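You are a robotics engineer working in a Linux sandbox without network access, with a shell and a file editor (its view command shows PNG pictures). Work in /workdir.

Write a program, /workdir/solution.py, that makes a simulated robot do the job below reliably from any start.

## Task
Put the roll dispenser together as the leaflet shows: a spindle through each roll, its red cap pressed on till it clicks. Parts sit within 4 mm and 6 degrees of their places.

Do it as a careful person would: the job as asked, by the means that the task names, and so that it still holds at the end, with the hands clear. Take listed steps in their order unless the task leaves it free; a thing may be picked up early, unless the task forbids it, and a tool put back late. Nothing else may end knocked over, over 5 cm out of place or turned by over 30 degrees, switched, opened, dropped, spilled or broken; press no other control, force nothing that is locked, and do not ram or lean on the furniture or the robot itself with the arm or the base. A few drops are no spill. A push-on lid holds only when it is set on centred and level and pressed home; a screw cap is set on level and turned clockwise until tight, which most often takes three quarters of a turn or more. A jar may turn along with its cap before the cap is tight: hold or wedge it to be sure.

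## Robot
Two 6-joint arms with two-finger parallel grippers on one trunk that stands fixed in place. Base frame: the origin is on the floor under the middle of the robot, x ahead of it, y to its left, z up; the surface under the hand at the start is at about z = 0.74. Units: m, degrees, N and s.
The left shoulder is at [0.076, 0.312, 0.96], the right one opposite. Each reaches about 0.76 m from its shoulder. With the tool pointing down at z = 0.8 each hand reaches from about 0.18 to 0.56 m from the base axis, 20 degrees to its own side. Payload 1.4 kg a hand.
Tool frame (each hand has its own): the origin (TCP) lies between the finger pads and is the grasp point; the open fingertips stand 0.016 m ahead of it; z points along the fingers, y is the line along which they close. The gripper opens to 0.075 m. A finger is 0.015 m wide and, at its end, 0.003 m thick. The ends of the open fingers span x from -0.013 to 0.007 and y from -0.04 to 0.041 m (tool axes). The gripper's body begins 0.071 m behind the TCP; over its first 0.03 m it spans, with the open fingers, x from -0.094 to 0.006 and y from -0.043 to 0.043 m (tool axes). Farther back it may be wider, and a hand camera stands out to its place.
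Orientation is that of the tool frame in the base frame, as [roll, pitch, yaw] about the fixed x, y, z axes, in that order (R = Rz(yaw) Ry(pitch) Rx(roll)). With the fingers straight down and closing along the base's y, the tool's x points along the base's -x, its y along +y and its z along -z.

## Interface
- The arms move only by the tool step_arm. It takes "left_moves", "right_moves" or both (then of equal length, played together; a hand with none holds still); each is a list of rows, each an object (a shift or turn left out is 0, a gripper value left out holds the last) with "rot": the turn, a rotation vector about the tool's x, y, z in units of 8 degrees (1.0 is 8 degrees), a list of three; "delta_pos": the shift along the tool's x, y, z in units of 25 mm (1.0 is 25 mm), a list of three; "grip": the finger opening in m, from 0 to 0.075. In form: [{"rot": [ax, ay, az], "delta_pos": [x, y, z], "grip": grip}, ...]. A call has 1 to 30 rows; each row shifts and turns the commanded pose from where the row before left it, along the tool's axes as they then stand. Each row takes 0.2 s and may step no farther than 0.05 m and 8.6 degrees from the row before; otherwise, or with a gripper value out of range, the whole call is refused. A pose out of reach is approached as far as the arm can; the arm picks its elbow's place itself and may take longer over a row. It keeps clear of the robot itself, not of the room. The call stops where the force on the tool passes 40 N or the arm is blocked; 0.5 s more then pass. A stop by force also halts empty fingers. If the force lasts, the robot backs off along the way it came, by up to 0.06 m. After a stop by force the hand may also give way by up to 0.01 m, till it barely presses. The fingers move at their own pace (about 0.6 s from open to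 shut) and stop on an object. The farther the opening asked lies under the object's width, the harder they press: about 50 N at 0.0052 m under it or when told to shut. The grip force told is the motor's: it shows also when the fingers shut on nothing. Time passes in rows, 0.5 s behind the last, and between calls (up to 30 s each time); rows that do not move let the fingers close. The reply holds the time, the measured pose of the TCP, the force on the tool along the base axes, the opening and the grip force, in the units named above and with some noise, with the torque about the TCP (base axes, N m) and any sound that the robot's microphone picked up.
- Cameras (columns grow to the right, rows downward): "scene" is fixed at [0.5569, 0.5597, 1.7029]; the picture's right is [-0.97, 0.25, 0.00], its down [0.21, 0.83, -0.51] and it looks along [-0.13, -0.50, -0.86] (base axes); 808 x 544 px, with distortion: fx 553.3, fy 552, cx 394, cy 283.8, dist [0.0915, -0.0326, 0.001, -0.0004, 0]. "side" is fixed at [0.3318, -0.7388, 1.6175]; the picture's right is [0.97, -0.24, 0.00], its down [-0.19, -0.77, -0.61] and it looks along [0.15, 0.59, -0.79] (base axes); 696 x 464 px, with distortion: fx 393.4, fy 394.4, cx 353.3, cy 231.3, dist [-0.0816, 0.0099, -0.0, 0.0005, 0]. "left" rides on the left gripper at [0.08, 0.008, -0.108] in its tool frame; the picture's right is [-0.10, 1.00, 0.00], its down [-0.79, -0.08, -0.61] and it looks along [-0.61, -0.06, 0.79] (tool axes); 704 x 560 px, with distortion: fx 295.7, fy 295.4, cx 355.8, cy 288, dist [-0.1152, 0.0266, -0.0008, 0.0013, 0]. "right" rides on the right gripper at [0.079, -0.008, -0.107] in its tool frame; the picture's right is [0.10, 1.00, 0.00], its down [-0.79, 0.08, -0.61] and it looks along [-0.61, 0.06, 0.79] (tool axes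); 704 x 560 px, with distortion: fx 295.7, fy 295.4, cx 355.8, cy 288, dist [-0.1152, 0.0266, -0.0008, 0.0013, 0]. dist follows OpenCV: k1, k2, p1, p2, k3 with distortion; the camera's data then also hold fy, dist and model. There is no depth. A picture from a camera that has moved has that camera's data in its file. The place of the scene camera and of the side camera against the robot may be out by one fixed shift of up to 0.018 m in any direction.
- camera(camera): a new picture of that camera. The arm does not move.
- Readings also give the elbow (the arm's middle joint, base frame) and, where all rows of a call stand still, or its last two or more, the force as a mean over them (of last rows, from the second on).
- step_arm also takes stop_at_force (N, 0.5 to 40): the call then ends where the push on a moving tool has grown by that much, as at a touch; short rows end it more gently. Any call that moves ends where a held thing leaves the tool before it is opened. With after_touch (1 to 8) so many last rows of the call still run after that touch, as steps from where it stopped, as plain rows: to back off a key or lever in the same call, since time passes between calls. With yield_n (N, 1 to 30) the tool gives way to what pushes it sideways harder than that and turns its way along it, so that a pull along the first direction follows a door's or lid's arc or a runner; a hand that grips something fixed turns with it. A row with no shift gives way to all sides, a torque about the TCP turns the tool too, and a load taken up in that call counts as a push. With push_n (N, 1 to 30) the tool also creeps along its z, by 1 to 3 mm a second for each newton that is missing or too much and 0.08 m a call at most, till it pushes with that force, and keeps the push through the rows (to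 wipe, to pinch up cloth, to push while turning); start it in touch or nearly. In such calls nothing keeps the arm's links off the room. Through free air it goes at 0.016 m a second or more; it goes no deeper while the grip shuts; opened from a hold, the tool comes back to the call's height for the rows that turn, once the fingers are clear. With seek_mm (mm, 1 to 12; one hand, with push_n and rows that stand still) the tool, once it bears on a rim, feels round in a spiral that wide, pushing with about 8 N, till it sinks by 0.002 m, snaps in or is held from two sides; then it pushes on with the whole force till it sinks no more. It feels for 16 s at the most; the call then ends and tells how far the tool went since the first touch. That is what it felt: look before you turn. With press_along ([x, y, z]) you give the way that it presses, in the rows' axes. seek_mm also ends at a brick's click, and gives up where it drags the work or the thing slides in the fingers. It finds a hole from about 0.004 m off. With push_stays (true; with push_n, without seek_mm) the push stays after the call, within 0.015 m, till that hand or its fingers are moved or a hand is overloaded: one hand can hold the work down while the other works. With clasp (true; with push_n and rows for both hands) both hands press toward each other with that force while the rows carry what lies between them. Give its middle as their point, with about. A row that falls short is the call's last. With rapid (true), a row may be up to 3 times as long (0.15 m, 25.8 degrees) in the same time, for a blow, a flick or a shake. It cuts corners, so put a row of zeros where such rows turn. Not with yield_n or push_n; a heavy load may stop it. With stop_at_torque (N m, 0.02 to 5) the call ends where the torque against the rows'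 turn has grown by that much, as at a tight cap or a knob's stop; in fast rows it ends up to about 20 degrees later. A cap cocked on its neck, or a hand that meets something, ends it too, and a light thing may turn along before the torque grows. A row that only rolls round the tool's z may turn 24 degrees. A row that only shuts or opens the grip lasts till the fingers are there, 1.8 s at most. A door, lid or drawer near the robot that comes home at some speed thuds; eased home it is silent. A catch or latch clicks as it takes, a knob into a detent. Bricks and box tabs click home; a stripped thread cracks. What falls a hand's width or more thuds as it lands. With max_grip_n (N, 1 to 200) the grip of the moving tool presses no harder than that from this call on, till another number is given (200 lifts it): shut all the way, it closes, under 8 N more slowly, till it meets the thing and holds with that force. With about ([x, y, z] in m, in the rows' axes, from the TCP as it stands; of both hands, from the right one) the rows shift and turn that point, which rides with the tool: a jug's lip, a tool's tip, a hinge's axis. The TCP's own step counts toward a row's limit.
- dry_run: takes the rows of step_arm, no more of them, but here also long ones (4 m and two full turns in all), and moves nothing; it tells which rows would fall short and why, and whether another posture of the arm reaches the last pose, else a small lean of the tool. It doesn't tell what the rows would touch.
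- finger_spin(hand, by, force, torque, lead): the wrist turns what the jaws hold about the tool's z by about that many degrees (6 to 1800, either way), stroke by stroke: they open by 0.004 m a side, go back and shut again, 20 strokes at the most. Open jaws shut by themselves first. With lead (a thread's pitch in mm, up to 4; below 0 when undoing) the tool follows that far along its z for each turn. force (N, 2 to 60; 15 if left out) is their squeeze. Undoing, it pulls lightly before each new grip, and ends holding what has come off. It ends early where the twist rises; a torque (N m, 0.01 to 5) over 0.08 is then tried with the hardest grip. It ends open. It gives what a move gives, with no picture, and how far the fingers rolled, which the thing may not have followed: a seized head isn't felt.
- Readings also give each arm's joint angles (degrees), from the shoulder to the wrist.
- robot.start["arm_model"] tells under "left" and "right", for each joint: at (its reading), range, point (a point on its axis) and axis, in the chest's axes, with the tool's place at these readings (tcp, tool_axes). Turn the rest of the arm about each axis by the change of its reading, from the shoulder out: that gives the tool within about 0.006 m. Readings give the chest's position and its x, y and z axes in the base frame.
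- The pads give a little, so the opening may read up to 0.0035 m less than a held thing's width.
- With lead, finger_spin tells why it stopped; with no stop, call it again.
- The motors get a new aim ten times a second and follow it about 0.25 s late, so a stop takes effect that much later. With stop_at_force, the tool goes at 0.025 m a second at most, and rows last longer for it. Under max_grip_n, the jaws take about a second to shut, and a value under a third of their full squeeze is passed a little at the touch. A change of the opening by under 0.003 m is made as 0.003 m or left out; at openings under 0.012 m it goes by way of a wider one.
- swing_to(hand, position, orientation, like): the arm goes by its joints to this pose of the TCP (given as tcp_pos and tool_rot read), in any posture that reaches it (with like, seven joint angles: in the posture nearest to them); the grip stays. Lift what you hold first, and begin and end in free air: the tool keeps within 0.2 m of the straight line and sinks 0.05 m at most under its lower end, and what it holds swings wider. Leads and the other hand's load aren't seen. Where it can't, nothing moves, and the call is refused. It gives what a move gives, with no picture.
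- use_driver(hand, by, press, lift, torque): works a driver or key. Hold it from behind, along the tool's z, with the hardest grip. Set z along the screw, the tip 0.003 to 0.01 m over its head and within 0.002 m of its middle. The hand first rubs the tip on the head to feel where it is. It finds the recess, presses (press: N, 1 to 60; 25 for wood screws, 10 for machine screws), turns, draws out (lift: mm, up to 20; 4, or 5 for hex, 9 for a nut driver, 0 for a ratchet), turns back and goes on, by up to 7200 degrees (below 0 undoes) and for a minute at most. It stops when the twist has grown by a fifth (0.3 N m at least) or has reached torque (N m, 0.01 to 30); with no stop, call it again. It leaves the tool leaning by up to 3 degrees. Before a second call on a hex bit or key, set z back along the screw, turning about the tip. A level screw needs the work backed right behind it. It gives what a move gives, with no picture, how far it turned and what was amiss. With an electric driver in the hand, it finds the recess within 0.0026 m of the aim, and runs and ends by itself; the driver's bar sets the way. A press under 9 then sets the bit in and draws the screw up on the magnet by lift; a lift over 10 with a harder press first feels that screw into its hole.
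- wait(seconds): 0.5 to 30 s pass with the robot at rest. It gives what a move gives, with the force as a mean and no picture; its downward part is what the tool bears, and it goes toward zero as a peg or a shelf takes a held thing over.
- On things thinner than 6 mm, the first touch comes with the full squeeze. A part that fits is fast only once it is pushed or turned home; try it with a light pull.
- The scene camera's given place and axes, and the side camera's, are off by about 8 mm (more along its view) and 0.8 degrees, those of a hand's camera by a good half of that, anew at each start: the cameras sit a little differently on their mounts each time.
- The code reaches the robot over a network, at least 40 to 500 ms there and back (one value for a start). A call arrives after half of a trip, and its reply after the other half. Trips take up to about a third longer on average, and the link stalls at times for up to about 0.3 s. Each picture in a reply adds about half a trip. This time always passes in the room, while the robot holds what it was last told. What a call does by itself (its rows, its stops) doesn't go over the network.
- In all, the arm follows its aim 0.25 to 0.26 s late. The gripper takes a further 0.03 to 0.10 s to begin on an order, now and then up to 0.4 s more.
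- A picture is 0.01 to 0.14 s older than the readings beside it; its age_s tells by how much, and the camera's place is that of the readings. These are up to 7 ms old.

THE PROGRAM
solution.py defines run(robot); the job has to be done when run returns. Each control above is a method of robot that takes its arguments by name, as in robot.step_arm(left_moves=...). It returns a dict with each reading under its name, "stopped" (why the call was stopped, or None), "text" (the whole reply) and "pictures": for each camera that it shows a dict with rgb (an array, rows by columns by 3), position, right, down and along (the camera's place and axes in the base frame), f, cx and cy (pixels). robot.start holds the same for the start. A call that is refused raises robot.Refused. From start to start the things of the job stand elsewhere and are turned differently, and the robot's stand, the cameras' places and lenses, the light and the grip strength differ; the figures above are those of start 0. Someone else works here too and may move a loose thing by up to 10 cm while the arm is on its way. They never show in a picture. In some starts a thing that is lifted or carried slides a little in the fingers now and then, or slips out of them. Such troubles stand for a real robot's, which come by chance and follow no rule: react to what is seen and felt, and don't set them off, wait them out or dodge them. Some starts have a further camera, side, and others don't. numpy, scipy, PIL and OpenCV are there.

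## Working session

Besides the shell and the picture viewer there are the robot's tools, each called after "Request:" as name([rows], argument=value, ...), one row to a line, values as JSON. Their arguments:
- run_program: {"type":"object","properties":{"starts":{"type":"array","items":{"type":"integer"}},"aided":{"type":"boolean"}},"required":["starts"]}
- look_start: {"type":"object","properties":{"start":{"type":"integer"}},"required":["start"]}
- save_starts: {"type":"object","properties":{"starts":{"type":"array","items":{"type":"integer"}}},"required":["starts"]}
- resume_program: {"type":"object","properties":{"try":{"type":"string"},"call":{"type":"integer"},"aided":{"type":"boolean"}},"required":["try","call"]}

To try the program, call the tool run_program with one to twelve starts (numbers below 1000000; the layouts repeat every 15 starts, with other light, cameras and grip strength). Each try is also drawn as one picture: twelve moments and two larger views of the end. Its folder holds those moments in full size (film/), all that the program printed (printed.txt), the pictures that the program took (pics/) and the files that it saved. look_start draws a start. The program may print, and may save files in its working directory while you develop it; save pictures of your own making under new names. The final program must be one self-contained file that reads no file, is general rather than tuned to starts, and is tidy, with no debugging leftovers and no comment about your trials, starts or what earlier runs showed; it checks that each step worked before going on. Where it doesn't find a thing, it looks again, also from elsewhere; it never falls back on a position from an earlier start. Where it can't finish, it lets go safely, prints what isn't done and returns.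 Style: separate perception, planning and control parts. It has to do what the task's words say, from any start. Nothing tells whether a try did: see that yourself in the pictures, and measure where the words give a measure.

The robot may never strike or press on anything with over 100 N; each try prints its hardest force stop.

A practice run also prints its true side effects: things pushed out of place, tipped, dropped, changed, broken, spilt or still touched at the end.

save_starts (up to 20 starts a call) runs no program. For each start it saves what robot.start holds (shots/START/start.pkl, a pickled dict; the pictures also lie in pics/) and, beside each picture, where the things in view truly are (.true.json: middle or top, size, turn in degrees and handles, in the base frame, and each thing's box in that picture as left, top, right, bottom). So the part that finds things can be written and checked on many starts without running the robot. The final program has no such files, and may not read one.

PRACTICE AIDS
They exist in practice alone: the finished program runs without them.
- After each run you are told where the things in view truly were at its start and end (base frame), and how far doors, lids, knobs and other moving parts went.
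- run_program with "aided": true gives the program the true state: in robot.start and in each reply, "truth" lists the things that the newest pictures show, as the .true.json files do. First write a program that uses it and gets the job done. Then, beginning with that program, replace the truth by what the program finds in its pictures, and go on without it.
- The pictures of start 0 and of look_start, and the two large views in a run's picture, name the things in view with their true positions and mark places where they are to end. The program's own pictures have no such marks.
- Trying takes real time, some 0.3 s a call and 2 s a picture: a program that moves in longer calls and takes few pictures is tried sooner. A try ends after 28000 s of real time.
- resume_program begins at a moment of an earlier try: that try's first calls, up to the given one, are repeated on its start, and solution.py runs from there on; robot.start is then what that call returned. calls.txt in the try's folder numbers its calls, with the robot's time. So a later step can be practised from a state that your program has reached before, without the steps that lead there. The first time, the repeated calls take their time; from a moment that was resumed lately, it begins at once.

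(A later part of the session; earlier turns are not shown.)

```bash
cd /workdir; cat src/f_eyes.py
```

```text
# ======================================================================================
# Perception: finding and following the things
# ======================================================================================
# Things that look like no other, and so can show where a camera stands.
LANDMARKS = ('frame', *ROLLS, 'bar')
# Parts of these larger things can be taken for the thing, so they have to be found first.
MISTAKABLE = {'white roll': ['frame'], 'bar': ['frame', 'rest'], **dict.fromkeys(SPINDLES, ['frame', 'rest', 'bar'])}
SEARCH_YAWS = {'leaflet': range(-140, -39, 2), **dict.fromkeys(('rest', *SPINDLES), range(0, 360, 4)),
               **dict.fromkeys(('frame', 'bar', *ROLLS), range(0, 180, 4)), **dict.fromkeys(CAPS, range(0, 180, 10))}
ENDS, ON_SIDE = ((-0.1, 0, 0), (0.1, 0, 0)), spun(EX * np.pi / 2)
# What a picture shows: the things seen, those that should have been, which of those on the table
# lie where they were expected and which don't, and the belief that follows from it.
Findings = namedtuple('Findings', 'seen amiss unmoved moved outcome')


def is_grazed(camera, points):
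    """Whether a camera sees the table at these points too flatly to tell what lies there."""
    return norm(points[..., :2] - camera[:2, 3], axis=-1) > 4 * (camera[2, 3] - TABLE)


class Sweep:
    """Searches the whole table, as one picture shows it, for a shape's colours."""
    STEP = 0.004
    XS, YS = np.arange(0.0, 1.1, STEP), np.arange(-1.1, 1.1, STEP)
    GRID = np.stack(np.meshgrid(XS, YS, [0.0], indexing='ij'), -1).reshape(-1, 3)

    def __init__(self, view, camera):
        self.view, self.to_camera, self.pixels = view, inverse(camera), {}
        blue = (self.layer(TABLE, BLUE) > 0).reshape(len(self.XS), -1).astype(np.uint8)
        top = self.GRID[cv2.morphologyEx(blue, cv2.MORPH_OPEN, np.ones((7, 7), np.uint8)).ravel() > 0, :2]
        self.low, self.high = (top.min(0), top.max(0)) if len(top) else (np.zeros(2), np.ones(2))
        low, high = np.maximum(self.low - 0.1, (0.12, -0.95)), np.minimum(self.high + 0.1, (0.9, 0.95))
        inside = ((self.GRID[:, :2] > low) & (self.GRID[:, :2] < high)).all(1)
        self.spots = np.flatnonzero(inside & ~is_grazed(camera, self.GRID))

    def layer(self, height, colour):
        """A plan of the colour at this height: 0.5 where it shows, -0.5 where not, 0 where hidden."""
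        height = TABLE + round((height - TABLE) / 0.006) * 0.006
        if height not in self.pixels:
            self.pixels[height] = self.view.index(self.view.project(apply(self.to_camera, self.GRID + EZ * height)))
        return ((self.view.colours[colour] - 0.5) * self.view.open)[self.pixels[height]]

    def offsets(self, points, yaw):
        cells = np.round(points @ turn(EZ * yaw).T / self.STEP).astype(int)
        return cells[:, 0] * len(self.YS) + cells[:, 1]

    @staticmethod
    def mean(layer, spots, offsets):
        return layer.take(spots + offsets[:, None], mode='clip').mean(0)

    def candidates(self, shape, lie, yaws, count):
        patches = [(apply(lie, points), colour) for points, colour in shape.patches]
        layers = [self.layer(points[:, 2].mean(), colour) for points, colour in patches]
        corners = apply(lie, np.vstack(shape.corners))
        low, high, main = corners.min(0) - 0.007, corners.max(0) + 0.007, patches[0][1]
        shares = lattice(*[np.linspace(0, 1, 7)] * 2, [0])
        ring = low + shares[(shares[:, :2] % 1 == 0).any(1)] * (high - low)
        around = np.minimum(self.layer(TABLE, main), self.layer(min(high[2] - 0.007, TABLE + 0.05), main))
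        size = (high - low)[:2]
        stride = 2 if size.min() > 0.05 else 1
        spots = self.spots[(self.spots % len(self.YS) % stride == 0) & (self.spots // len(self.YS) % stride == 0)]
        found = []
        for yaw in yaws:
            offsets = [self.offsets(points, yaw) for points, _ in patches]
            left = spots
            for pair in offsets[0][[[1, -2], [2, -1]]]:
                left = left[self.mean(layers[0], left, pair) > 0.1]
            inside = np.mean([self.mean(layer, left, o) for layer, o in zip(layers, offsets)], 0)
            score = 2 * inside if patches[-1][1] == BLUE else inside - self.mean(around, left, self.offsets(ring, yaw))
            found += [(score[k], left[k], yaw) for k in np.argsort(-score)[:30] if score[k] > 0.3]
        chosen, apart = [], np.clip(0.4 * size.min(), 0.025, 0.05)
        for _, spot, yaw in sorted(found, reverse=True):
            if len(chosen) < count and all(norm(self.GRID[spot] - p) > apart for p, _ in chosen):
                chosen.append((self.GRID[spot], yaw))
        return [flat_pose(*p, yaw) @ lie for p, yaw in chosen]


class Hunt:
    """Searches round a point for a long thing that may lie on others, by the edges that no known thing explains."""
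    SHIFTS = lattice(*[np.arange(-0.16, 0.161, 0.005)] * 2, [0])

    def __init__(self, fitter, camera):
        self.fitter, self.to_camera, view = fitter, inverse(camera), fitter.view
        known = np.zeros_like(view.open)
        for shape, T in fitter.others:
            others = [other for other in fitter.others if other[1] is not T]
            known[view.index(view.project(apply(T, Fitter(view, shape, others).visible(T).point)))] = 1
        self.strange = view.open * (1 - cv2.dilate(known, np.ones((5, 5), np.uint8)))
        slopes = [cv2.Sobel(view.contrast, cv2.CV_32F, 1 - k, k) / 8 for k in (0, 1)]
        angles = np.arange(12) * np.pi / 12
        across = np.array([norm(slopes[0] * np.cos(angle) + slopes[1] * np.sin(angle), axis=2) for angle in angles])
        clear = np.maximum(across - np.roll(across, 6, 0), 0) * self.strange
        widened = [cv2.dilate(layer / (layer + 2), np.ones((3, 3))) for layer in clear]
        self.edges = np.array([cv2.GaussianBlur(layer, (0, 0), 1.5) for layer in widened])

    def candidates(self, lies, count=8):
        view, shifts, found = self.fitter.view, self.SHIFTS[:, None] @ self.to_camera[:3, :3].T, []
        for lie in lies:
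            T = self.to_camera @ lie
            edges = self.fitter.shape.outline(inverse(T)[:3, 3])
            edges = subset(edges, edges.outward.any(1))
            edges = subset(edges, self.fitter.random.permutation(len(edges.point))[:40])
            normals = self.fitter.laid(edges, T)[1]
            pixels = view.project(apply(T, edges.point) + shifts)
            bins = np.round(np.arctan2(normals[:, 1], normals[:, 0]) * 12 / np.pi).astype(int) % 12
            inside, outside = (view.suits(pixels + way * normals, edges.colour) * view.shows(pixels) for way in (-3, 3))
            scores = (self.edges[(bins, *view.index(pixels))] + 0.3 * inside - 0.2 * outside).mean(1)
            for points, colour in self.fitter.shape.patches:
                pixels = view.project(apply(T, points) + shifts)
                scores += 0.2 * (view.suits(pixels, colour) * view.shows(pixels)).mean(1)
            found += [(scores[k], shifted(lie, self.SHIFTS[k])) for k in np.argsort(-scores)[:5]]
        chosen = []
        for _, T in sorted(found, key=lambda entry: -entry[0]):
            apart = [norm(apply(T, ENDS) - apply(other, ENDS), axis=1).max() for other in chosen]
            if len(chosen) < count and min(apart, default=1) > 0.03:
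                chosen.append(T)
        return chosen

    def is_new(self, T):
        """Whether enough edges of the thing at this pose, in the camera's frame, are not those of known things."""
        pixels = self.fitter.view.project(apply(T, self.fitter.visible(T).point))
        return self.strange[self.fitter.view.index(pixels)].mean() > 0.3


class Eyes:
    """Brings each new picture into the belief."""

    def __init__(self, belief):
        self.belief = belief
        self.given_mount, self.table_tone, self.calibrated = {}, {}, set()
        self.absences = dict.fromkeys(THINGS, 0)

    def see(self, name, picture, tool=None, wanted=(), choosy=False):
        """Follows the known things, searches for the others, and returns those that it saw.

        Where things aren't at their places, it returns None if it is choosy, and otherwise tries whether a
        wrong place of the camera explains that. A thing that is wanted or should show, and still isn't seen,
        is searched for, too.
        """
        belief, camera = self.belief, f'camera {name}'
        self.place_camera(name, picture, tool)
        view = View(picture, self.table_tone.get(name))
        self.table_tone[name] = view.table_tone
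        if name in HANDS and name not in self.calibrated and not belief.load(name):
            self.calibrate(name, view)
        self.cover_robot(view, camera)
        before = belief.snapshot()
        findings = self.follow_all(view, camera, wanted)
        if len(findings.moved) >= 2 or self.is_astray(findings) or name in HANDS and findings.amiss:
            belief.restore(before)
            if choosy:
                return None
            self.realign(name, view)
            rival = self.follow_all(view, camera, wanted)
            steady, more = len(rival.unmoved) - len(findings.unmoved), len(rival.seen) - len(findings.seen)
            if self.is_astray(findings) or steady >= 2 or steady >= 0 and more >= 2:
                findings = rival
        if self.is_astray(findings):
            belief.restore(before)
            return set()
        belief.restore(findings.outcome)
        seen, amiss = findings[:2]
        loads = {*ROLLS, 'bar'}.intersection(belief.children(name)) - seen
        for thing in loads | amiss.intersection(SPINDLES, belief.children('frame')):
            if self.follow_slid(thing, view, camera):
                seen.add(thing)
        self.note_absences(view, camera, seen)
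        if belief.known() and min(self.doubt(thing, camera) for thing in belief.known()) > 0.015:
            return seen
        sweep = Sweep(view, belief.pose(camera))
        for thing in THINGS:
            sought = thing not in belief.parent or thing in amiss and belief.parent[thing] in (None, 'rest')
            anyhow = name in HANDS and thing in belief.fallen and thing not in CAPS
            if sought and (self.hunt if anyhow else self.search)(thing, sweep, camera):
                seen.add(thing)
        if name == 'scene':
            belief.table_top = sweep.low, sweep.high
        for cap in seen.intersection(CAPS):
            if belief.parent[cap] is None:
                self.tell_ends(cap, view, camera)
        return seen

    def place_camera(self, name, picture, tool):
        belief, camera = self.belief, f'camera {name}'
        axes = np.c_[picture['right'], picture['down'], picture['along']]
        given = pose(picture['position'], Rotation.from_matrix(axes).as_matrix())
        if name not in HANDS:
            if not belief.knows(camera):
                belief.put(camera, None, given, spread(10, 0.8))
        elif name in self.given_mount:
            belief.set_reading(name, given @ inverse(self.given_mount[name]))
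        else:
            self.given_mount[name] = inverse(tool) @ given
            belief.put(camera, name, self.given_mount[name], spread(4.5, 0.4))

    def calibrate(self, hand, view):
        belief, camera = self.belief, f'camera {hand}'
        sighting = Fitter(view, FingerEdges(belief.opening[hand])).fit(*belief.expected(hand, camera), spread(0.3, 0.3))
        if sighting and sighting.matched > 0.7:
            belief.learn(hand, camera, sighting)
            self.calibrated.add(hand)

    def cover_robot(self, view, camera):
        belief = self.belief
        to_camera = inverse(belief.pose(camera))
        for corners in mount_shape().corners:
            view.cover(apply(to_camera, lattice(*np.linspace(corners.min(0), corners.max(0), 8).T)))
        for hand in HANDS:
            own = camera == f'camera {hand}'
            for corners in belief.gripper(hand).corners[:-1 if own else None]:
                points = np.vstack([corners, (corners[:, None] + corners).reshape(-1, 3) / 2])
                view.cover(apply(to_camera @ belief.pose(hand), points))
            if not own:
                centres = belief.balls(hand, belief.joints(hand))
                balls = apply(to_camera, centres[:, None] + ARM_RADIUS * unit(lattice(*[(-1, 0, 1)] * 3)))
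                for pair in zip(balls, balls[1:]):
                    view.cover(np.vstack(pair))

    def fitter(self, thing, view, camera, shape=None):
        """Given a shape for the thing with all that it bears, that hides nothing of it."""
        belief = self.belief
        to_camera = inverse(belief.pose(camera))
        others = [name for name in belief.known() if name != thing and not (shape and belief.parent[name] == thing)]
        others = [(belief.shapes[name], to_camera @ belief.pose(name)) for name in others]
        return Fitter(view, shape or belief.shapes[thing], others)

    def whole_shape(self, thing):
        """The frame moves with the parts on it; the rest is searched for once, while the spindles lie on it."""
        belief = self.belief
        parts = [(belief.shapes[name], belief.local[name]) for name in belief.children(thing)]
        return rest_shape(True) if thing == 'rest' else Assembly(belief.shapes[thing], parts)

    def doubt(self, thing, camera):
        return np.sqrt(np.trace(self.belief.expected(thing, camera)[1][:3, :3]))

    def follow_all(self, view, camera, wanted):
        belief, seen = self.belief, {}
        things = [thing for thing in belief.known() if self.is_in_view(thing, view, camera)]
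        due = [thing for thing in things
               if thing != 'rest' and (thing in wanted or self.should_show(thing, view, camera))]

        def rank(thing):
            if thing not in LANDMARKS:
                return 1 + (thing in ('leaflet', 'rest'))
            sighting = self.sight(thing, view, camera, False)
            return -sighting.matched ** 2 * sighting.share * (1.5 if thing == 'frame' else 1) if sighting else 0
        things.sort(key=rank)
        for may_have_moved, thing in itertools.product((False, True), things):
            if thing not in seen and belief.knows(thing):
                unmistakable = seen or thing in LANDMARKS or self.doubt(thing, camera) < 0.012
                if unmistakable and self.follow(thing, view, camera, may_have_moved):
                    seen[thing] = may_have_moved
        loose = {thing for thing in (*seen, *due) if belief.parent[thing] is None and thing != 'leaflet'}
        moved = {thing for thing in loose if seen.get(thing, True)}
        return Findings(set(seen), set(due) - set(seen), loose - moved, moved, belief.snapshot())

    def realign(self, name, view):
        """Doubts the camera's place, and finds it roughly by fitting all things as one shape."""
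        belief, camera = self.belief, f'camera {name}'
        if name in HANDS:
            belief.loosen(f'joints {name}', np.eye(6) * (1.2 * DEG) ** 2)
        else:
            belief.loosen(camera, spread(6, 0.6))
        first, *others = [thing for thing in belief.known()
                          if thing not in ('leaflet', 'rest') and belief.parent[thing] not in HANDS]
        parts = [(belief.shapes[thing], belief.relative(thing, first)[0]) for thing in others]
        scene = Assembly(belief.shapes[first], parts)
        sighting = Fitter(view, scene).fit(*belief.expected(first, camera), spread(2, 0.4))
        if sighting and sighting.matched > 0.55:
            belief.learn(first, camera, sighting)

    @staticmethod
    def is_astray(findings):
        """Where most things fail to show, the camera's place is wrong rather than theirs."""
        return len(findings.amiss & {*ROLLS, *CAPS}) > max(1, len(findings.seen & {'frame', *ROLLS, *CAPS}))

    def is_in_view(self, thing, view, camera):
        belief = self.belief
        if belief.parent[thing] in HANDS:
            return thing not in SPINDLES or camera != f'camera {belief.parent[thing]}'
        points = np.vstack([points for points, _ in belief.shapes[thing].patches])
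        return view.shows(view.project(apply(belief.relative(thing, camera)[0], points))).any()

    def sight(self, thing, view, camera, may_have_moved):
        """A believable sighting of a known thing near its place, or None."""
        belief = self.belief
        expected, cov = belief.expected(thing, camera)
        axes = twist_turn((inverse(belief.pose(camera)) @ belief.pose(belief.parent[thing]))[:3, :3])
        shape = self.whole_shape(thing) if may_have_moved and thing == 'frame' else None
        fitter = self.fitter(thing, view, camera, shape)
        sighting = fitter.fit(expected, cov + axes @ belief.play(thing, may_have_moved) @ axes.T, self.floor(thing))
        strict = may_have_moved or belief.parent[thing] not in HANDS and self.doubt(thing, camera) > 0.01
        return sighting if self.believable(sighting, strict) else None

    def follow(self, thing, view, camera, may_have_moved):
        """Returns whether it saw the thing; a poor match at the old place yields to a good one nearby."""
        belief = self.belief
        sighting = self.sight(thing, view, camera, may_have_moved)
        if sighting is None:
            return False
        if not may_have_moved and belief.parent[thing] is None and thing in LANDMARKS and sighting.matched < 0.72:
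            rival = self.sight(thing, view, camera, True)
            if rival and rival.matched > sighting.matched + 0.1 and norm((rival.pose - sighting.pose)[:3, 3]) > 0.004:
                return False
        play = belief.play(thing, may_have_moved)
        belief.loosen(thing, play)
        if belief.surprise(thing, camera, sighting) > 22:
            belief.loosen(thing, -play)
            return False
        before = belief.snapshot()
        belief.learn(thing, camera, sighting)
        if belief.is_in_a_wall(thing):
            belief.restore(before)
            belief.loosen('frame', belief.play('frame', True))
            belief.learn(thing, camera, sighting)
        return True

    def follow_slid(self, thing, view, camera):
        """The same for a long thing that has slid far: it has to fit clearly better there."""
        belief, before = self.belief, self.belief.snapshot()
        fitter = self.fitter(thing, view, camera)
        unslid = fitter.fit(*belief.expected(thing, camera))
        for T, cov in self.slid_places(thing):
            belief.put(thing, belief.parent[thing], T, cov)
            sighting = fitter.fit(*belief.expected(thing, camera))
            if self.believable(sighting, True) and sighting.matched > max(0.72, unslid.matched + 0.15 if unslid else 0):
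                belief.learn(thing, camera, sighting)
                return True
        belief.restore(before)
        return False

    def slid_places(self, thing):
        """Poses, with their covariances, of a spindle along its cradle or of a load in the fingers."""
        local = self.belief.local[thing]
        if thing in SPINDLES:
            return [(shifted(local, EX * (x - local[0, 3])), spread((10, 1, 1), 0.5)) for x in np.arange(7) * 0.02]
        places = [spun(EY * pitch * DEG) @ shifted(local, local[:3, 0] * shift)
                  for pitch, shift in itertools.product((0, -14, 14), (-0.06, 0.06, -0.03, 0.03))]
        return [(T, grip_play(T, (12, 0.5, 6), (1, 6, 1))) for T in places]

    @staticmethod
    def believable(sighting, strict):
        if sighting is None or sighting.ends < 0.46:
            return False
        if sighting.coloured < (0.35 if sighting.matched > (0.8 if strict else 0.72) else 0.55):
            return False
        if strict:
            return sighting.matched > 0.64 and sighting.count >= 30 and sighting.share > 0.4
        return sighting.matched > 0.5 and sighting.count >= 20

    @staticmethod
    def floor(thing):
        """The least error of a sighting; the leaflet's sheet is only roughly known."""
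        return spread(6, 1.5) if thing == 'leaflet' else spread(0.25, 0.1)

    def should_show(self, thing, view, camera):
        points = apply(self.belief.relative(thing, camera)[0], self.belief.shapes[thing].patches[0][0])
        return self.fitter(thing, view, camera).in_plain_view(points).mean() > 0.7

    def note_absences(self, view, camera, seen):
        """Forgets a thing whose place shows empty; a part on the frame only after several such pictures."""
        belief = self.belief
        for thing in belief.known():
            parent = belief.parent.get(thing)
            if thing in seen:
                self.absences[thing] = 0
            elif belief.knows(thing) and thing != 'rest' and (parent in (None, 'rest') or parent in seen):
                self.absences[thing] += self.is_gone(thing, view, camera)
                if self.absences[thing] > (2 if parent == 'frame' else 0):
                    self.absences[thing] = 0
                    belief.forget(thing)

    def is_gone(self, thing, view, camera):
        """Whether a thing's place lies in plain view and shows neither its colour nor its edges."""
        belief = self.belief
        fitter, (expected, cov) = self.fitter(thing, view, camera), belief.expected(thing, camera)
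        deviation = np.sqrt(np.diag(cov)[:3])
        points, colour = fitter.shape.patches[0]
        points = apply(expected, points)
        plain = fitter.in_plain_view(points)
        if norm(deviation) > 0.02 or plain.mean() < 0.5 or is_grazed(belief.pose(camera), belief.pose(thing)[:3, 3]):
            return False
        shifts = lattice((-2, -1, 0, 1, 2), (-2, -1, 0, 1, 2), [0]) * deviation
        if view.suits(view.project(points[plain] + shifts[:, None]), colour).mean(1).max() > 0.45:
            return False
        sighting = fitter.fit(expected, cov)
        return sighting is not None and sighting.matched < 0.7

    def places(self, thing, sweep):
        """Groups of poses at which a thing may lie, the likeliest first."""
        belief = self.belief
        if not all(map(belief.knows, MISTAKABLE.get(thing, ()))):
            return
        lies = [stance(thing)]
        if thing in SPINDLES:
            yield from ([T] for T in belief.pose('rest') @ REST_SLOTS if not self.is_taken(thing, T, False))
            lies.append(pose(EZ * TABLE) @ REST_SLOTS[1])
        quarters = 4 if thing in ('frame', *CAPS) else 1
        for k, lie in enumerate(lies):
            places = sweep.candidates(self.whole_shape(thing), lie, np.array(SEARCH_YAWS[thing]) * DEG, 18)
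            for place in [place for place in places if not self.is_taken(thing, place, k == 0)][:6]:
                group = [nudged(place, np.r_[0, 0, 0, EZ * quarter * np.pi / 2]) for quarter in range(quarters)]
                if thing in CAPS and thing in belief.fallen:
                    group.append(pose((*place[:2, 3], TABLE + CAP_HALF), UPRIGHT))
                yield group

    def search(self, thing, sweep, camera):
        belief, before = self.belief, self.belief.snapshot()
        for group in self.places(thing, sweep):
            found = [self.try_place(thing, T, sweep.view, camera) for T in group]
            if any(found):
                sighting, T = max(filter(None, found), key=lambda entry: entry[0].evidence)
                belief.forget(thing)
                belief.put(thing, None, T, lying(60, 30))
                belief.learn(thing, camera, sighting)
                for spindle, slot in zip(SPINDLES, REST_SLOTS) if thing == 'rest' else ():
                    belief.put(spindle, 'rest', slot, spread((2, 0.7, 0.7), 0.3))
                return True
        belief.restore(before)
        return False

    def try_place(self, thing, T, view, camera):
        """A good sighting near a pose on the table, and that pose bettered; or None."""
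        belief = self.belief
        for _ in range(2):
            belief.put(thing, None, T, lying(8, 20 if thing in CAPS else 5))
            fitter = self.fitter(thing, view, camera, self.whole_shape(thing))
            sighting = fitter.fit(*self.around(thing, camera), self.floor(thing))
            if sighting is None or sighting.matched < 0.35:
                return None
            seen = belief.pose(camera) @ sighting.pose
            T = nudged(T, twist_between(T, seen) * (1, 1, 0, 0, 0, 1))
            good = sighting.matched > (0.64 if thing in ('frame', 'rest') else 0.7)
            if self.believable(sighting, True) and good and sighting.matched * sighting.share > 0.42:
                whole = thing not in ('rest', *SPINDLES) or fitter.shows_patch(sighting.pose, 1)
                on_table = T[2, 3] < stance(thing)[2, 3] + 0.005
                return (sighting, T) if whole and not self.is_taken(thing, seen, on_table) else None
        return None

    def hunt(self, thing, sweep, camera):
        """The same for a long thing that has fallen, and may lie anyhow."""
        belief, before = self.belief, self.belief.snapshot()
        belief.forget(thing)
        hunt, middle = Hunt(self.fitter(thing, sweep.view, camera), belief.pose(camera)), belief.lost_at[thing]
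        for cradle in range(3) if thing in ROLLS and belief.knows('frame') else ():
            if not belief.seated(set(ROLLS) - {thing}, cradle):
                belief.put(thing, 'frame', on_axis(cradle), spread((4, 1, 1), 0.5))
                sighting = self.sight(thing, sweep.view, camera, False)
                if self.believable(sighting, True) and sighting.matched > 0.75:
                    belief.learn(thing, camera, sighting)
                    del belief.fallen[thing]
                    return True
        yaws = np.arange(0, 360 if thing in SPINDLES else 180, 5) * DEG
        lies = flat_pose(*middle[:2], stance(thing)[2, 3] + 0.02, yaws)
        places = hunt.candidates(lies) + sweep.candidates(belief.shapes[thing], stance(thing), yaws, 3)
        places += [T @ ON_SIDE for T in places if thing == 'bar']
        found = [self.try_fallen(thing, T, hunt, camera) for T in places]
        if not any(found):
            belief.restore(before)
            return False
        sighting, T = max(filter(None, found), key=lambda entry: entry[0].evidence)
        belief.put(thing, None, T, 4 * tumbled(T))
        belief.learn(thing, camera, sighting)
        return True

    def try_fallen(self, thing, T, hunt, camera):
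        """Betters a fit in wider and narrower tries, while it stays promising."""
        belief, best = self.belief, None
        for least, width in ((0.3, 1), (0.45, 0.4), (0.55, 1), (0.6, 0.4), (0.7, 0.7), (0.7, 0.2)):
            belief.put(thing, None, T, width ** 2 * tumbled(T))
            sighting = hunt.fitter.fit(*self.around(thing, camera))
            if sighting and (best is None or sighting.evidence > best.evidence):
                best, T = sighting, belief.pose(camera) @ sighting.pose
            if best is None or not least < best.matched < 0.9:
                break
        if not self.believable(best, True) or best.matched < (0.77 if thing in SPINDLES else 0.7):
            return None
        whole = best.matched * best.share > 0.55 and (thing not in SPINDLES or hunt.fitter.shows_patch(best.pose, 1))
        low = -0.02 < T[2, 3] - stance(thing)[2, 3] < 0.09
        return (best, T) if whole and low and hunt.is_new(best.pose) else None

    def around(self, thing, camera):
        """The pose to fit a candidate from: its place in the picture is known, its tilt and distance less so."""
        expected, cov = self.belief.expected(thing, camera)
        ray = unit(expected[:3, 3])
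        across = np.c_[np.eye(3) - np.outer(ray, ray), np.zeros((3, 3))]
        cov = cov - cov @ across.T @ np.linalg.solve(across @ cov @ across.T + np.eye(3) * 0.008 ** 2, across @ cov)
        return expected, cov

    def is_taken(self, thing, T, on_table=True):
        """Whether another thing fills that place or, for a thing that is to lie on the table, the room under it."""
        belief = self.belief
        points = apply(T, belief.shapes[thing].patches[0][0])
        levels = [points, points * (1, 1, 0) + EZ * (TABLE + 0.004)] if on_table else [points]
        others = [name for name in belief.known()
                  if thing not in (name, belief.parent[name]) and (on_table or name != 'rest')]
        return any((belief.shapes[name].distance(apply(inverse(belief.pose(name)), level)) < 0.006).mean() > 0.4
                   for name in others for level in levels)

    def tell_ends(self, cap, view, camera):
        """The bore is darker than the rim round it; the closed end is even."""
        belief = self.belief
        T = belief.relative(cap, camera)[0]
        slant = -unit(T[:3, 3]) @ T[:3, 0]
        bore_size = abs(slant) * 0.012 * view.focus[0] / T[2, 3]
        ring = np.array([turn(EX * angle) @ EY for angle in np.arange(12) * np.pi / 6])
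        middle, rim = (apply(T, EX * np.sign(slant) * CAP_HALF + ring * radius) for radius in (0.002, 0.01))
        if bore_size > 3.5 and self.fitter(cap, view, camera).in_plain_view(middle).all():
            ratio = np.median(view.redness(view.project(middle))) / np.median(view.redness(view.project(rim)))
            vote = (ramp(ratio, 0.85, 0.72) - 0.7 * ramp(ratio, 0.86, 0.94)) * ramp(bore_size, 3, 8)
            belief.mouth_votes[cap] += vote * np.sign(slant)
            if belief.mouth_votes[cap] < 0:
                belief.mouth_votes[cap] *= -1
                belief.local[cap] = belief.local[cap] @ HALF_TURN
```

```bash
cd /workdir; cat src/d_belief.py; cat t82.py t85.py fall.sh dev.py rl.py; cat src/x_dev.py src/y_pull.py src/y_drop.py
```

```text
# ======================================================================================
# Perception: the estimate of where everything is
# ======================================================================================
ROLLS = ('green roll', 'white roll', 'brown roll')
SPINDLES = ('spindle 1', 'spindle 2', 'spindle 3')
CAPS = ('cap 1', 'cap 2', 'cap 3')
PARTS = (*ROLLS, 'bar', *SPINDLES, *CAPS)
THINGS = ('leaflet', 'frame', 'rest', *PARTS)
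FIXED_CAMERAS = ('scene', 'side')
ARM_SLACK = spread(0.9, 0.13)


def make_shapes():
    return {'frame': frame_shape(), 'rest': rest_shape(), 'bar': bar_shape(), 'leaflet': leaflet_shape(),
            **dict(zip(ROLLS, map(roll_shape, (GREEN, PALE, BROWN)))),
            **dict.fromkeys(SPINDLES, spindle_shape()), **dict.fromkeys(CAPS, cap_shape())}


def stance(name):
    """How a thing lies on the table, as its pose over the origin."""
    if name in SPINDLES:
        return pose((0, 0, TABLE + 0.010), turn(EY * -1.8 * DEG))
    return pose((0, 0, TABLE + (0.022 if name in ROLLS else 0.0137 if name in CAPS else 0.011 if name == 'bar' else 0)))


def lying(shift, yaw):
    """Covariance of a thing on the table whose place (mm) and turn (degrees) are uncertain."""
    return spread((shift, shift, 0.4), (0.15, 0.15, yaw))


def tumbled(T):
    """Covariance of a long thing that may lie aslant on other things."""
    axes = np.kron(np.diag((1, 0)), np.eye(3)) + np.kron(np.diag((0, 1)), levelled(T)[:3, :3])
    return axes @ spread((12, 12, 14), (20, 10, 6)) @ axes.T


def grip_play(local, shift, angle):
    """Covariance of a held thing that may have slid and turned about the grasp point."""
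    carry = twist_carry(local[:3, 3])
    return carry @ spread(shift, angle) @ carry.T


class Belief:
    """A tree of uncertain poses with one joint covariance (an iterated Kalman filter).

    Each arm has a shoulder, offsets of its joints' readings, some slack at the tool, which is
    forgotten as the arm moves, and a camera. A thing hangs on the table, a hand or another thing.
    """

    def __init__(self):
        names = [f'{part} {hand}' for hand in HANDS for part in ('shoulder', 'joints', 'camera')]
        names += [*HANDS, *THINGS, *(f'camera {name}' for name in FIXED_CAMERAS)]
        self.slot = {name: slice(6 * k, 6 * k + 6) for k, name in enumerate(names)}
        self.cov = np.zeros((6 * len(names),) * 2)
        self.parent, self.local, self.read_joints, self.lost_at = {}, {}, {}, {}
        self.table_top, self.mouth_votes, self.fallen = None, dict.fromkeys(CAPS, 0.0), {}
        self.opening = dict.fromkeys(HANDS, OPEN)
        self.shapes = make_shapes()
        for hand in HANDS:
            self.put(f'shoulder {hand}', None, pose(shoulder(hand)), spread(3, 0.4))
            self.put(f'joints {hand}', f'shoulder {hand}', np.zeros(6), np.eye(6) * (2.2 * DEG) ** 2)
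            self.put(hand, f'joints {hand}', np.eye(4), ARM_SLACK)

    def put(self, name, parent, local, cov):
        """Sets a pose anew, with its covariance in the parent's axes."""
        slot = self.slot[name]
        self.parent[name], self.local[name] = parent, local
        self.cov[slot], self.cov[:, slot] = 0, 0
        self.cov[slot, slot] = cov

    def snapshot(self):
        return dict(self.parent), dict(self.local), self.cov.copy()

    def restore(self, snapshot):
        self.parent, self.local, self.cov = (part.copy() for part in snapshot)

    def loosen(self, name, cov):
        self.cov[self.slot[name], self.slot[name]] += cov

    def forget(self, name):
        """What hangs on a forgotten thing is known again once that is found."""
        if self.knows(name):
            self.lost_at[name] = self.pose(name)[:3, 3]
        self.parent.pop(name, None)
        self.mouth_votes[name] = 0.0

    def let_fall(self, name):
        """Notes where a part fell; till it is grasped again, it may lie anyhow."""
        self.forget(name)
        if name in PARTS and name in self.lost_at:
            self.fallen[name] = self.lost_at[name]

    def play(self, name, wide):
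        """How far a thing may have crept since it was last seen or, if wide, have been nudged."""
        if self.parent[name] is None:
            return lying(12 if name == 'frame' else 8, 5) if wide else spread((0.2, 0.2, 0.05), (0.02, 0.02, 0.08))
        if self.parent[name] in HANDS:
            shift, angle = ((7, 0.5, 5), (1.5, 7, 1)) if wide else ((0.4, 0.1, 0.4), (0.1, 0.4, 0.1))
            return grip_play(self.local[name], shift, angle)
        if wide:
            return spread((5, 0.5, 0.5), 0.3) if name in (*ROLLS, 'bar') else spread((10, 2, 2), 1.0)
        return spread((0.5, 0.1, 0.1), 0.05)

    def grasped(self, name, hand):
        """The closing jaws centre a thing between them and square it to their faces."""
        T = self.relative(name, hand)[0]
        self.fallen.pop(name, None)
        if name != 'frame':
            along, across = unit(T[:3, 0] * (1, 0, 1)), EY if T[1, 1] > 0 else -EY
            T = pose(T[:3, 3] * (1, 0, 1), np.c_[along, across, np.cross(along, across)])
        self.put(name, hand, T, grip_play(T, (1.5, 0.5, 1.5), (0.7, 1.0, 0.5)))

    def laid_down(self, name):
        T = self.pose(name)
        self.put(name, None, flat_pose(*T[:2, 3], 0, heading(T)) @ stance(name), lying(3, 2))

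    def seated(self, names, cradle):
        """The one of these things that sits on a cradle's axis, or None."""
        for name in names:
            if self.parent.get(name) == 'frame':
                off_axis = norm(self.local[name][1:3, 3] - (CRADLES[cradle], AXIS_HEIGHT))
                if off_axis < (0.006 if name in ROLLS else 0.025):
                    return name
        return None

    def is_in_a_wall(self, name):
        """A roll has little play along its cradle: where it seems to have gone farther, the frame has moved."""
        return name in ROLLS and self.parent[name] == 'frame' and abs(self.local[name][0, 3]) > 6.5 * MM

    def load(self, hand):
        """The thing that the hand carries, or None."""
        return next(iter(self.children(hand)), None)

    def knows(self, name):
        return name is None or name in self.parent and self.knows(self.parent[name])

    def known(self):
        return [name for name in THINGS if self.knows(name)]

    def children(self, name):
        return [child for child in self.known() if self.parent[child] == name]

    def set_reading(self, hand, tool):
        """Takes the tool's pose as the motors tell it."""
        q = solve_joints(shifted(tool, -shoulder(hand)))
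        way = norm((q - self.read_joints.get(hand, q)) * (1, 1, 1, 0.5, 0.5, 0.2))
        self.read_joints[hand] = q
        if way > 0.1 * DEG:
            kept, slot = 0.9 * np.exp(-way / 0.25), self.slot[hand]
            self.local[hand] = nudged(np.eye(4), kept * twist_between(np.eye(4), self.local[hand]))
            self.cov[slot] *= kept
            self.cov[:, slot] *= kept
            self.loosen(hand, (1 - kept ** 2) * ARM_SLACK)
            self.loosen(f'joints {hand}', np.eye(6) * min(way, 0.5) * (0.04 * DEG) ** 2)

    def joints(self, hand):
        return self.read_joints[hand] + self.local[f'joints {hand}']

    def step(self, name):
        """A pose in its parent's frame, and the twist of it that each of its six states gives."""
        if not name.startswith('joints'):
            return self.local[name], np.eye(6)
        T, points, axes = chain(self.joints(name.split()[1]))
        return T, np.vstack([np.cross(axes, T[:3, 3] - points).T, axes.T])

    def pose(self, name):
        return np.eye(4) if name is None else self.pose(self.parent[name]) @ self.step(name)[0]

    def locate(self, name):
        """A pose in the base frame, and its twist as a linear function of the state."""
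        if name is None:
            return np.eye(4), np.zeros((6, len(self.cov)))
        outer, J = self.locate(self.parent[name])
        local, own = self.step(name)
        T = outer @ local
        J = twist_carry(T[:3, 3] - outer[:3, 3]) @ J
        J[:, self.slot[name]] += twist_turn(outer[:3, :3]) @ own
        return T, J

    def relative(self, name, base):
        """The same, seen from another pose of the tree."""
        (T, J), (B, K) = self.locate(name), self.locate(base)
        return inverse(B) @ T, twist_turn(B[:3, :3].T) @ (J - twist_carry(T[:3, 3] - B[:3, 3]) @ K)

    def expected(self, name, base):
        T, H = self.relative(name, base)
        return T, H @ self.cov @ H.T

    def surprise(self, name, camera, sighting):
        """Squared Mahalanobis distance of a sighting from what is expected."""
        T, cov = self.expected(name, camera)
        miss = sighting.weights @ twist_between(T, sighting.pose) + sighting.rest
        return miss @ np.linalg.solve(sighting.weights @ cov @ sighting.weights.T + np.eye(6), miss)

    def learn(self, name, camera, sighting):
        before, change = dict(self.local), np.zeros(len(self.cov))
        for _ in range(3):
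            T, H = self.relative(name, camera)
            H = sighting.weights @ H
            miss = sighting.weights @ twist_between(T, sighting.pose) + sighting.rest
            gain = np.linalg.solve(H @ self.cov @ H.T + np.eye(6), H @ self.cov).T
            change = gain @ (miss + H @ change)
            for key, value in before.items():
                step = change[self.slot[key]]
                self.local[key] = value + step if value.ndim == 1 else nudged(value, step)
        self.cov -= gain @ H @ self.cov
        self.cov = (self.cov + self.cov.T) / 2

    # ---- the arms as they truly stand ----
    def joints_for(self, hand, tools):
        """True joint angles that bring the tool to these poses, and the room that they leave."""
        tools = np.asarray(tools)
        q = solve_joints(inverse(self.pose(f'shoulder {hand}')) @ tools @ inverse(self.local[hand]))
        room = np.minimum(joint_room(q - self.local[f'joints {hand}']), (q[..., 2] - ELBOW_KINK - 10 * DEG) / 2)
        return q, np.minimum(room, (mount_gap(tools) - 5 * MM) * 0.4 * DEG / MM)

    def tool_at(self, hand, q):
        return self.pose(f'shoulder {hand}') @ chain(q)[0] @ self.local[hand]

    def balls(self, hand, q):
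        return apply(self.pose(f'shoulder {hand}'), arm_balls(chain(q)[1]))

    def gripper(self, hand):
        return gripper_shape(round(self.opening[hand] / MM))


from dev import *
B,E=load_state(f'runs/034_start119/step151.pkl')
name='spindle 2'; frame=B.pose('frame')
for n in B.known(): print(n,(B.pose(n)[:3,3]/MM).round(),round(heading(B.pose(n))/DEG),end='; ')
print(); print(B.table_top)
targets=[lane_station(B,name,0)]
spots,gap=free_spots(B,name,[frame]); print(len(spots),'free')
st=spot_station(B,name,[frame],targets)
n=len(st.places)//7
c=any_grasp(B,HANDS,SHIFTING[name],[pick_station(B,name),st]); print('choice',c.cost,c.hand,c.picks,st.places[c.picks[1],0][:3,3],heading(st.places[c.picks[1],0])/DEG)
def onward(T):
    before=B.snapshot(); B.put(name,None,T,lying(3,2))
    r=choose_grasp(B,*FITTING[name],[pick_station(B,name),targets[0]]); p=choose_grasp(B,*FITTING[name],[pick_station(B,name)]); B.restore(before); return r and round(r.cost,1), p and round(p.cost,1)
for k in range(n):
    T=st.places[k*7+3,0]; one=st._replace(places=st.places[k*7:k*7+7],costs=st.costs[k*7:k*7+7]*0)
    a=any_grasp(B,HANDS,SHIFTING[name],[pick_station(B,name),one])
    print((T[:2,3]/MM).round(),round(heading(T)/DEG),'cost %.1f'%st.costs[k*7+3],'shift',a and round(a.cost,1),'onward',onward(T))
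from dev import *
import re
for d in sorted(glob.glob('runs/02[048]*')+glob.glob('runs/034*')+glob.glob('runs/01[5-9]*')):
    try: L=open(d+'/trace.txt').read().split('\n')
    except: continue
    out=[]
    for k,l in enumerate(L):
        m=re.match(r'(\d+) LOOK left by line_up',l)
        if m and any('watch_tip' in x for x in L[max(0,k-4):k]):
            try: B,E=load_state(f'{d}/pre{m.group(1)}.pkl')
            except Exception as e: continue
            q=B.joints('right'); out.append((q[2]-ELBOW_KINK-14*DEG)/2/DEG)
    if out: print(d[5:],'frame',(B.pose('frame')[:2,3]/MM).round(),round(heading(B.pose('frame'))/DEG),'least elbow room %.1f'%min(out))
#!/bin/bash
# usage: fall.sh [jitter]
j=${1:-0}
(python3 fake.py 0 0.$j 2.$j 4.$j 6.$j 8.$j 10.$j 12.$j > f0.txt 2>&1 ) & python3 fake.py 0 1.$j 3.$j 5.$j 7.$j 9.$j 11.$j 13.$j 14.$j > f1.txt 2>&1; wait; grep -hv "put together" f0.txt f1.txt | cut -c1-330 | uniq -c
import pickle,json,glob,time,sys,os
for f in sorted(glob.glob('/workdir/src/[a-w]_*.py')): exec(compile(open(f).read(),f,'exec'))
from mont import mont
np.set_printoptions(precision=2,suppress=True,linewidth=190)
def truth(start):
    T={}
    for f in glob.glob(f'/workdir/shots/{start}/pics/*.true.json'):
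        for t in json.load(open(f))['things']:
            if 'centre' in t: T[(t['name'],tuple(t['centre']))]=t
    return [T[k] for k in sorted(T)]
def start_of(s): return pickle.load(open(f'/workdir/shots/{s}/start.pkl','rb'))
TW=np.array([MM]*3+[DEG]*3)
KIND={'dispenser frame':['frame'],'spindle rest':['rest'],'food bag refill':['green roll'],'cling film refill':['white roll'],'baking paper refill':['brown roll'],'guide bar':['bar'],'spindle':list(SPINDLES),'end cap':list(CAPS)}
def read_pose(r,h): return pose(r[h+'_tcp_pos'],Rotation.from_euler('xyz',r[h+'_tool_rot'],degrees=True).as_matrix())
def compare(B,TR):
    out=[]
    for n in THINGS:
        if not B.knows(n): out.append(n+':-'); continue
        T=B.pose(n); c=[t for t in TR if n in KIND.get(t['name'],[])]
        if not c: out.append('%s:(%.3f %.3f %.0f)'%(n,T[0,3],T[1,3],heading(T)/DEG)); continue
        t=min(c,key=lambda t:norm(t['centre'][:2]-T[:2,3])); yaw=t['yaw']-(90 if n in SPINDLES+CAPS else 0)
        out.append('%s:%d/%d'%(n.replace('spindle ','s').replace(' roll','').replace('ap ',''),norm(t['centre'][:2]-T[:2,3])/MM,wrap(heading(T)/DEG-yaw,180 if n in ROLLS+('bar','rest') else 360)))
    return ' '.join(out)
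def drawn(B,E,name,p,z=1,things=None,gain=1):
    v=View(p,E.table_tone.get(name)); cam='camera '+name; E.cover_robot(v,cam); im=np.clip(p['rgb'][:,:,::-1]*float(gain),0,255).astype(np.uint8); e=cv2.morphologyEx(v.open,cv2.MORPH_GRADIENT,np.ones((2,2),np.uint8))>0; im[e]=(0,200,200)
    im=cv2.resize(im,None,fx=z,fy=z,interpolation=cv2.INTER_CUBIC)
    for n in things or B.known():
        F=E.fitter(n,v,cam); T=B.relative(n,cam)[0]; ed=F.visible(T); u=v.project(apply(T,ed.point))
        for a,b in zip(u[v.shows(u)],ed.outward.any(1)[v.shows(u)]): cv2.circle(im,tuple(((a+.5)*z*16-8).astype(int).tolist()),10,(255,0,255) if b else (0,0,255),-1,shift=4)
    return im
def fresh(st,verbose=False):
    B=Belief(); E=Eyes(B)
    if verbose: chatty(E,verbose)
    for h in HANDS: B.set_reading(h,read_pose(st,h)); B.opening[h]=st[h+'_width']
    return B,E
def load_log(path):
    f=open(path if path.endswith('.pkl') else glob.glob(f'/workdir/runs/{path}*')[0]+'/log.pkl','rb'); L=[]
    while 1:
        try: L.append(pickle.load(f))
        except EOFError: return L
def load_state(path):
    B=Belief(); E=Eyes(B); b,e=pickle.load(open(path,'rb'))[:2]; B.__dict__.update(b); E.__dict__.update(e); return B,E

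def chatty(E,who=True):
    fitter=E.fitter
    def wrapped(t,view,cam,shape=None):
        F=fitter(t,view,cam,shape); fit=F.fit
        def f(*a):
            s=fit(*a)
            if who is True or t in who: print('   ',t,cam[7:],'sd%.1f'%(np.sqrt(np.trace(a[1][:3,:3]))/MM),None if s is None else '%d m%.2f c%.2f e%.0f sh%.2f'%s[3:8], '' if s is None else 'surp %.1f'%E.belief.surprise(t,cam,s), '' if s is None else (E.belief.pose(cam)@s.pose)[:3,3]/MM, '' if s is None else round(heading(E.belief.pose(cam)@s.pose)/DEG))
            return s
        F.fit=f; return F
    E.fitter=wrapped
# replay a look: rl.py run call [who] ; draws before/after
from dev import *
run,call=sys.argv[1],int(sys.argv[2]); who=sys.argv[3].split(',') if len(sys.argv)>3 else True
d=glob.glob(f'runs/{run}*')[0]
def entry(d,call):
    f=open(d+'/log.pkl','rb')
    for k in range(call+1): e=pickle.load(f)
    return e
name,kw,r=entry(d,call); cam=kw['camera']; p=r['pictures'][cam]
B,E=load_state(f'{d}/pre{call}.pkl'); wanted=pickle.load(open(f'{d}/pre{call}.pkl','rb'))[-1]
wanted=os.environ["W"].split(",") if "W" in os.environ else wanted
chatty(E,who)
t=time.time(); seen=E.see(cam,p,None,wanted); print(seen,'%.1f'%(time.time()-t))
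for n in B.children('frame'): print(n,B.local[n][:3,3]/MM)
cv2.imwrite('v/a.png',drawn(B,E,cam,p,z=float(os.environ.get('Z',1.6))))
import pickle, time, os, traceback
np.set_printoptions(precision=1, suppress=True, linewidth=200)
TW = np.array([MM]*3+[DEG]*3)
KIND={'dispenser frame':['frame'],'spindle rest':['rest'],'food bag refill':['green roll'],'cling film refill':['white roll'],'baking paper refill':['brown roll'],'guide bar':['bar'],'spindle':list(SPINDLES),'end cap':list(CAPS)}
TRACE = open('trace.txt', 'w')
def say(*a):
    print(*a, file=TRACE, flush=True)
class Recorder:
    def __init__(self, robot):
        self.robot, self.start, self.Refused, self.calls = robot, robot.start, robot.Refused, 0
        self.file = open('log.pkl', 'wb'); pickle.dump(('start', {}, robot.start), self.file); self.truth = robot.start.get('truth')
    def __getattr__(self, name):
        def call(**kw):
            r = getattr(self.robot, name)(**kw); self.calls += 1
            pickle.dump((name, kw, r), self.file); self.file.flush()
            if name == 'camera': self.truth = r.get('truth')
            return r
        return call
def short(n): return n.replace('spindle ', 's').replace(' roll', '').replace('ap ', '')
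def compare(B, TR, names=THINGS):
    out = []
    for n in names:
        if not B.knows(n): out.append(short(n)+':-'); continue
        T = B.pose(n); c = [t for t in TR or [] if n in KIND.get(t['name'], []) and 'centre' in t]
        if not c: out.append('%s:(%d,%d,%d/%d)' % (short(n), *(T[:3, 3]/MM).round(), round(heading(T)/DEG))); continue
        t = min(c, key=lambda t: norm(t['centre'][:2]-T[:2, 3])); yaw = t['yaw']-(90 if n in SPINDLES+CAPS else 0)
        d = (apply(T, (0, 0, .029 if n == 'frame' else .012 if n == 'rest' else 0))-t['centre'])/MM
        out.append('%s:%d,%d,%d/%d' % (short(n), *d.round(), round(wrap(heading(T)/DEG-yaw, 180 if n in ROLLS+('bar', 'rest') else 360))))
    return ' '.join(out)
def stack():
    return [f.name for f in traceback.extract_stack() if f.filename.endswith('solution.py') or f.filename == '<string>']
class DevArms(Arms):
    drop = None   # rows of carrying left till the load is let fall
    def play(self, aims, grips=None, **options):
        try:
            hand = next(iter(aims)); load = self.belief.load(hand)
            if self.drop is not None and load and load != 'frame' and len(aims) == 1 and not grips and not norm(self.push[hand].force):
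                own = aims[hand]
                if self.drop >= len(own): self.drop -= len(own)
                else:
                    k = self.drop; self.drop = None
                    if k > 27: super().play({hand: own[:k - 5]}); own = own[k - 5:]; k = 5
                    rows = self.rows(hand, own[:k + 2]); rows[k]['grip'] = min(OPEN, self.belief.opening[hand] + 0.016)
                    self.take(self.robot.step_arm(**{hand + '_moves': rows})); self.aim[hand] = self.belief.read_joints[hand]
                    self.take(self.robot.wait(seconds=0.5))
                    say('DROP', load, 'at', (self.belief.pose(load)[:3, 3] / MM).round())
                    self.belief.opening[hand] = 0.0
                    self.check_loads()
            return super().play(aims, grips, **options)
        finally:
            r, B = self.reply, self.belief
            for h in aims:
                load = B.load(h); rel = ''
                if load and load != 'frame' and B.knows('frame'):
                    T = B.relative(load, 'frame')[0]
                    if norm(T[:3, 3]) < 0.32:
                        rel = 'on frame %s %s' % (apply(T, (-.133, 0, 0) if load in SPINDLES else (-.09, 0, 0) if load not in CAPS else (0, 0, 0))/MM, apply(T, (.111, 0, 0))/MM if load in SPINDLES else apply(T, (.09, 0, 0))/MM if load not in CAPS else T[:3, 0]/DEG)
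                say('  %d t%.0f %s %s n%d at%s F%s w%.1f lead%s push%.0f' % (self.robot.calls, r['time'], '>'.join([f.name for f in traceback.extract_stack()][-4:-1]), h[0].upper(), len(aims[h]), (B.pose(h)[:3, 3]/MM).round().astype(int), np.round(r[h+'_wrist_force']).astype(int), r[h+'_width']/MM, np.round(self.spare_lead(h)/DEG).astype(int), norm(self.push[h].force)), rel, r['stopped'] or '', r.get('heard') or '')
class DevJob(Job):
    def __init__(self, robot):
        super().__init__(Recorder(robot))
        self.arms = DevArms(self.robot, self.belief)
        self.steps_run = 0
    def state(self):
        return ({k: v for k, v in self.belief.__dict__.items() if k != 'shapes'}, {k: v for k, v in self.eyes.__dict__.items() if k != 'belief'},
                {'aim': self.arms.aim, 'push': {h: tuple(p) for h, p in self.arms.push.items()}}, {k: v for k, v in self.__dict__.items() if k not in ('robot', 'belief', 'eyes', 'arms') and not callable(v)})
    def load(self, path):
        b, e, a, j = pickle.load(open(path, 'rb')); self.belief.__dict__.update(b); self.eyes.__dict__.update(e); self.arms.aim = a['aim']; self.__dict__.update(j)
        self.begin = lambda: None
    def glance(self, camera, wanted, choosy):
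        picture = self.robot.camera(camera=camera)['pictures'][camera]
        pickle.dump(self.state()+(wanted,), open('pre%d.pkl' % self.robot.calls, 'wb'))
        before, t = set(self.belief.known()), time.process_time()
        seen = self.eyes.see(camera, picture, self.arms.reading(camera) if camera in HANDS else None, wanted, choosy)
        if seen is None: say('%d RETAKE %s %.1fs' % (self.robot.calls, camera, time.process_time()-t)); return None
        B = self.belief; lost = [n for n in before if not B.knows(n)]
        say('%d LOOK %s by %s %.1fs' % (self.robot.calls, camera, traceback.extract_stack()[-3].name, time.process_time()-t), compare(B, self.robot.truth, [n for n in THINGS if n in seen and n != 'leaflet']),
            *(['MISSED', n] for n in wanted if n not in seen), *(['LOST', n] for n in lost))
        return seen
    def attempt(self, work, *a):
        try:
            work(*a); return True
        except Exception as trouble:
            say('TROUBLE', repr(trouble), [f.name for f in traceback.extract_tb(trouble.__traceback__)]); print('Setback', repr(trouble), 'call', self.robot.calls)
            if not isinstance(trouble, Trouble): say(traceback.format_exc())
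            self.troubles = getattr(self, 'troubles', 0) + 1
            if self.troubles > MOST_TROUBLES: raise Enough(str(trouble))
            return False
def traced(name):
    def method(self, *a, **k):
        pickle.dump(self.state(), open('step%d.pkl' % self.robot.calls, 'wb'))
        say('==== %s%s after call %d t%.0f' % (name, a, self.robot.calls, self.arms.reply['time']))
        return getattr(Job, name)(self, *a, **k)
    return method
for _name in ('look_for_fallen', 'place_frame', 'seat_roll', 'adjust', 'fit_spindle', 'fit_cap', 'fit_bar', 'inspect'):
    setattr(DevJob, _name, traced(_name))
RESUME, MOST_TROUBLES = None, 9
class Enough(Exception): pass
def run(robot):
    job = DevJob(robot)
    if RESUME: job.load(RESUME)
    try: job.run()
    except Exception: traceback.print_exc(limit=-5); say(traceback.format_exc())
    say('END', job.robot.calls, compare(job.belief, job.robot.truth))
    for n in job.belief.children('frame'): say('   ', n, job.belief.local[n][:3, 3]/MM)
def _leave(self, hand, name, cradle):
    if not hasattr(self, 'pulls'):
        seed = int(self.robot.start['pictures']['scene']['f'] * 10)
        self.pulls = [[0.045, -0.016, -0.1], [-0.03, 0.07, 0.012], [0.025, -0.055, -0.011]][seed % 3]
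    if name in SPINDLES and self.pulls:
        d = self.pulls.pop(0); lane = self.lane(name, cradle); x = self.in_frame(name)[0, 3]
        say('PULL', name, d); print('pull', name, d, 'call', self.robot.calls)
        self.arms.line(hand, self.tool_at(hand, shifted(lane.home, EX * abs(d))), speed=0.04)
        self.fix_to_frame(name, on_axis(cradle, SPINDLE_HOME))
        self.let_go(hand, END_RELEASE)
        if d > 0: self.confirm(hand, name)
        return
    Job.leave(self, hand, name, cradle)
DevJob.leave = _leave
MOST_TROUBLES = 12
def _lift(self, hand, name, height=0.06):
    if not hasattr(self, 'plan_drops'):
        seed = int(self.robot.start['pictures']['scene']['f'] * 10)
        self.rng = np.random.default_rng(seed)
        self.plan_drops = [ROLLS[self.rng.integers(3)], SPINDLES[self.rng.integers(3)], CAPS[self.rng.integers(3)], 'bar']
        if self.rng.random() < 0.5: self.plan_drops.append(ROLLS[self.rng.integers(3)])
    if name in self.plan_drops:
        self.plan_drops.remove(name); self.arms.drop = int(self.rng.integers(1, 22))
    Job.lift(self, hand, name, height)
DevJob.lift = _lift
MOST_TROUBLES = 14
```

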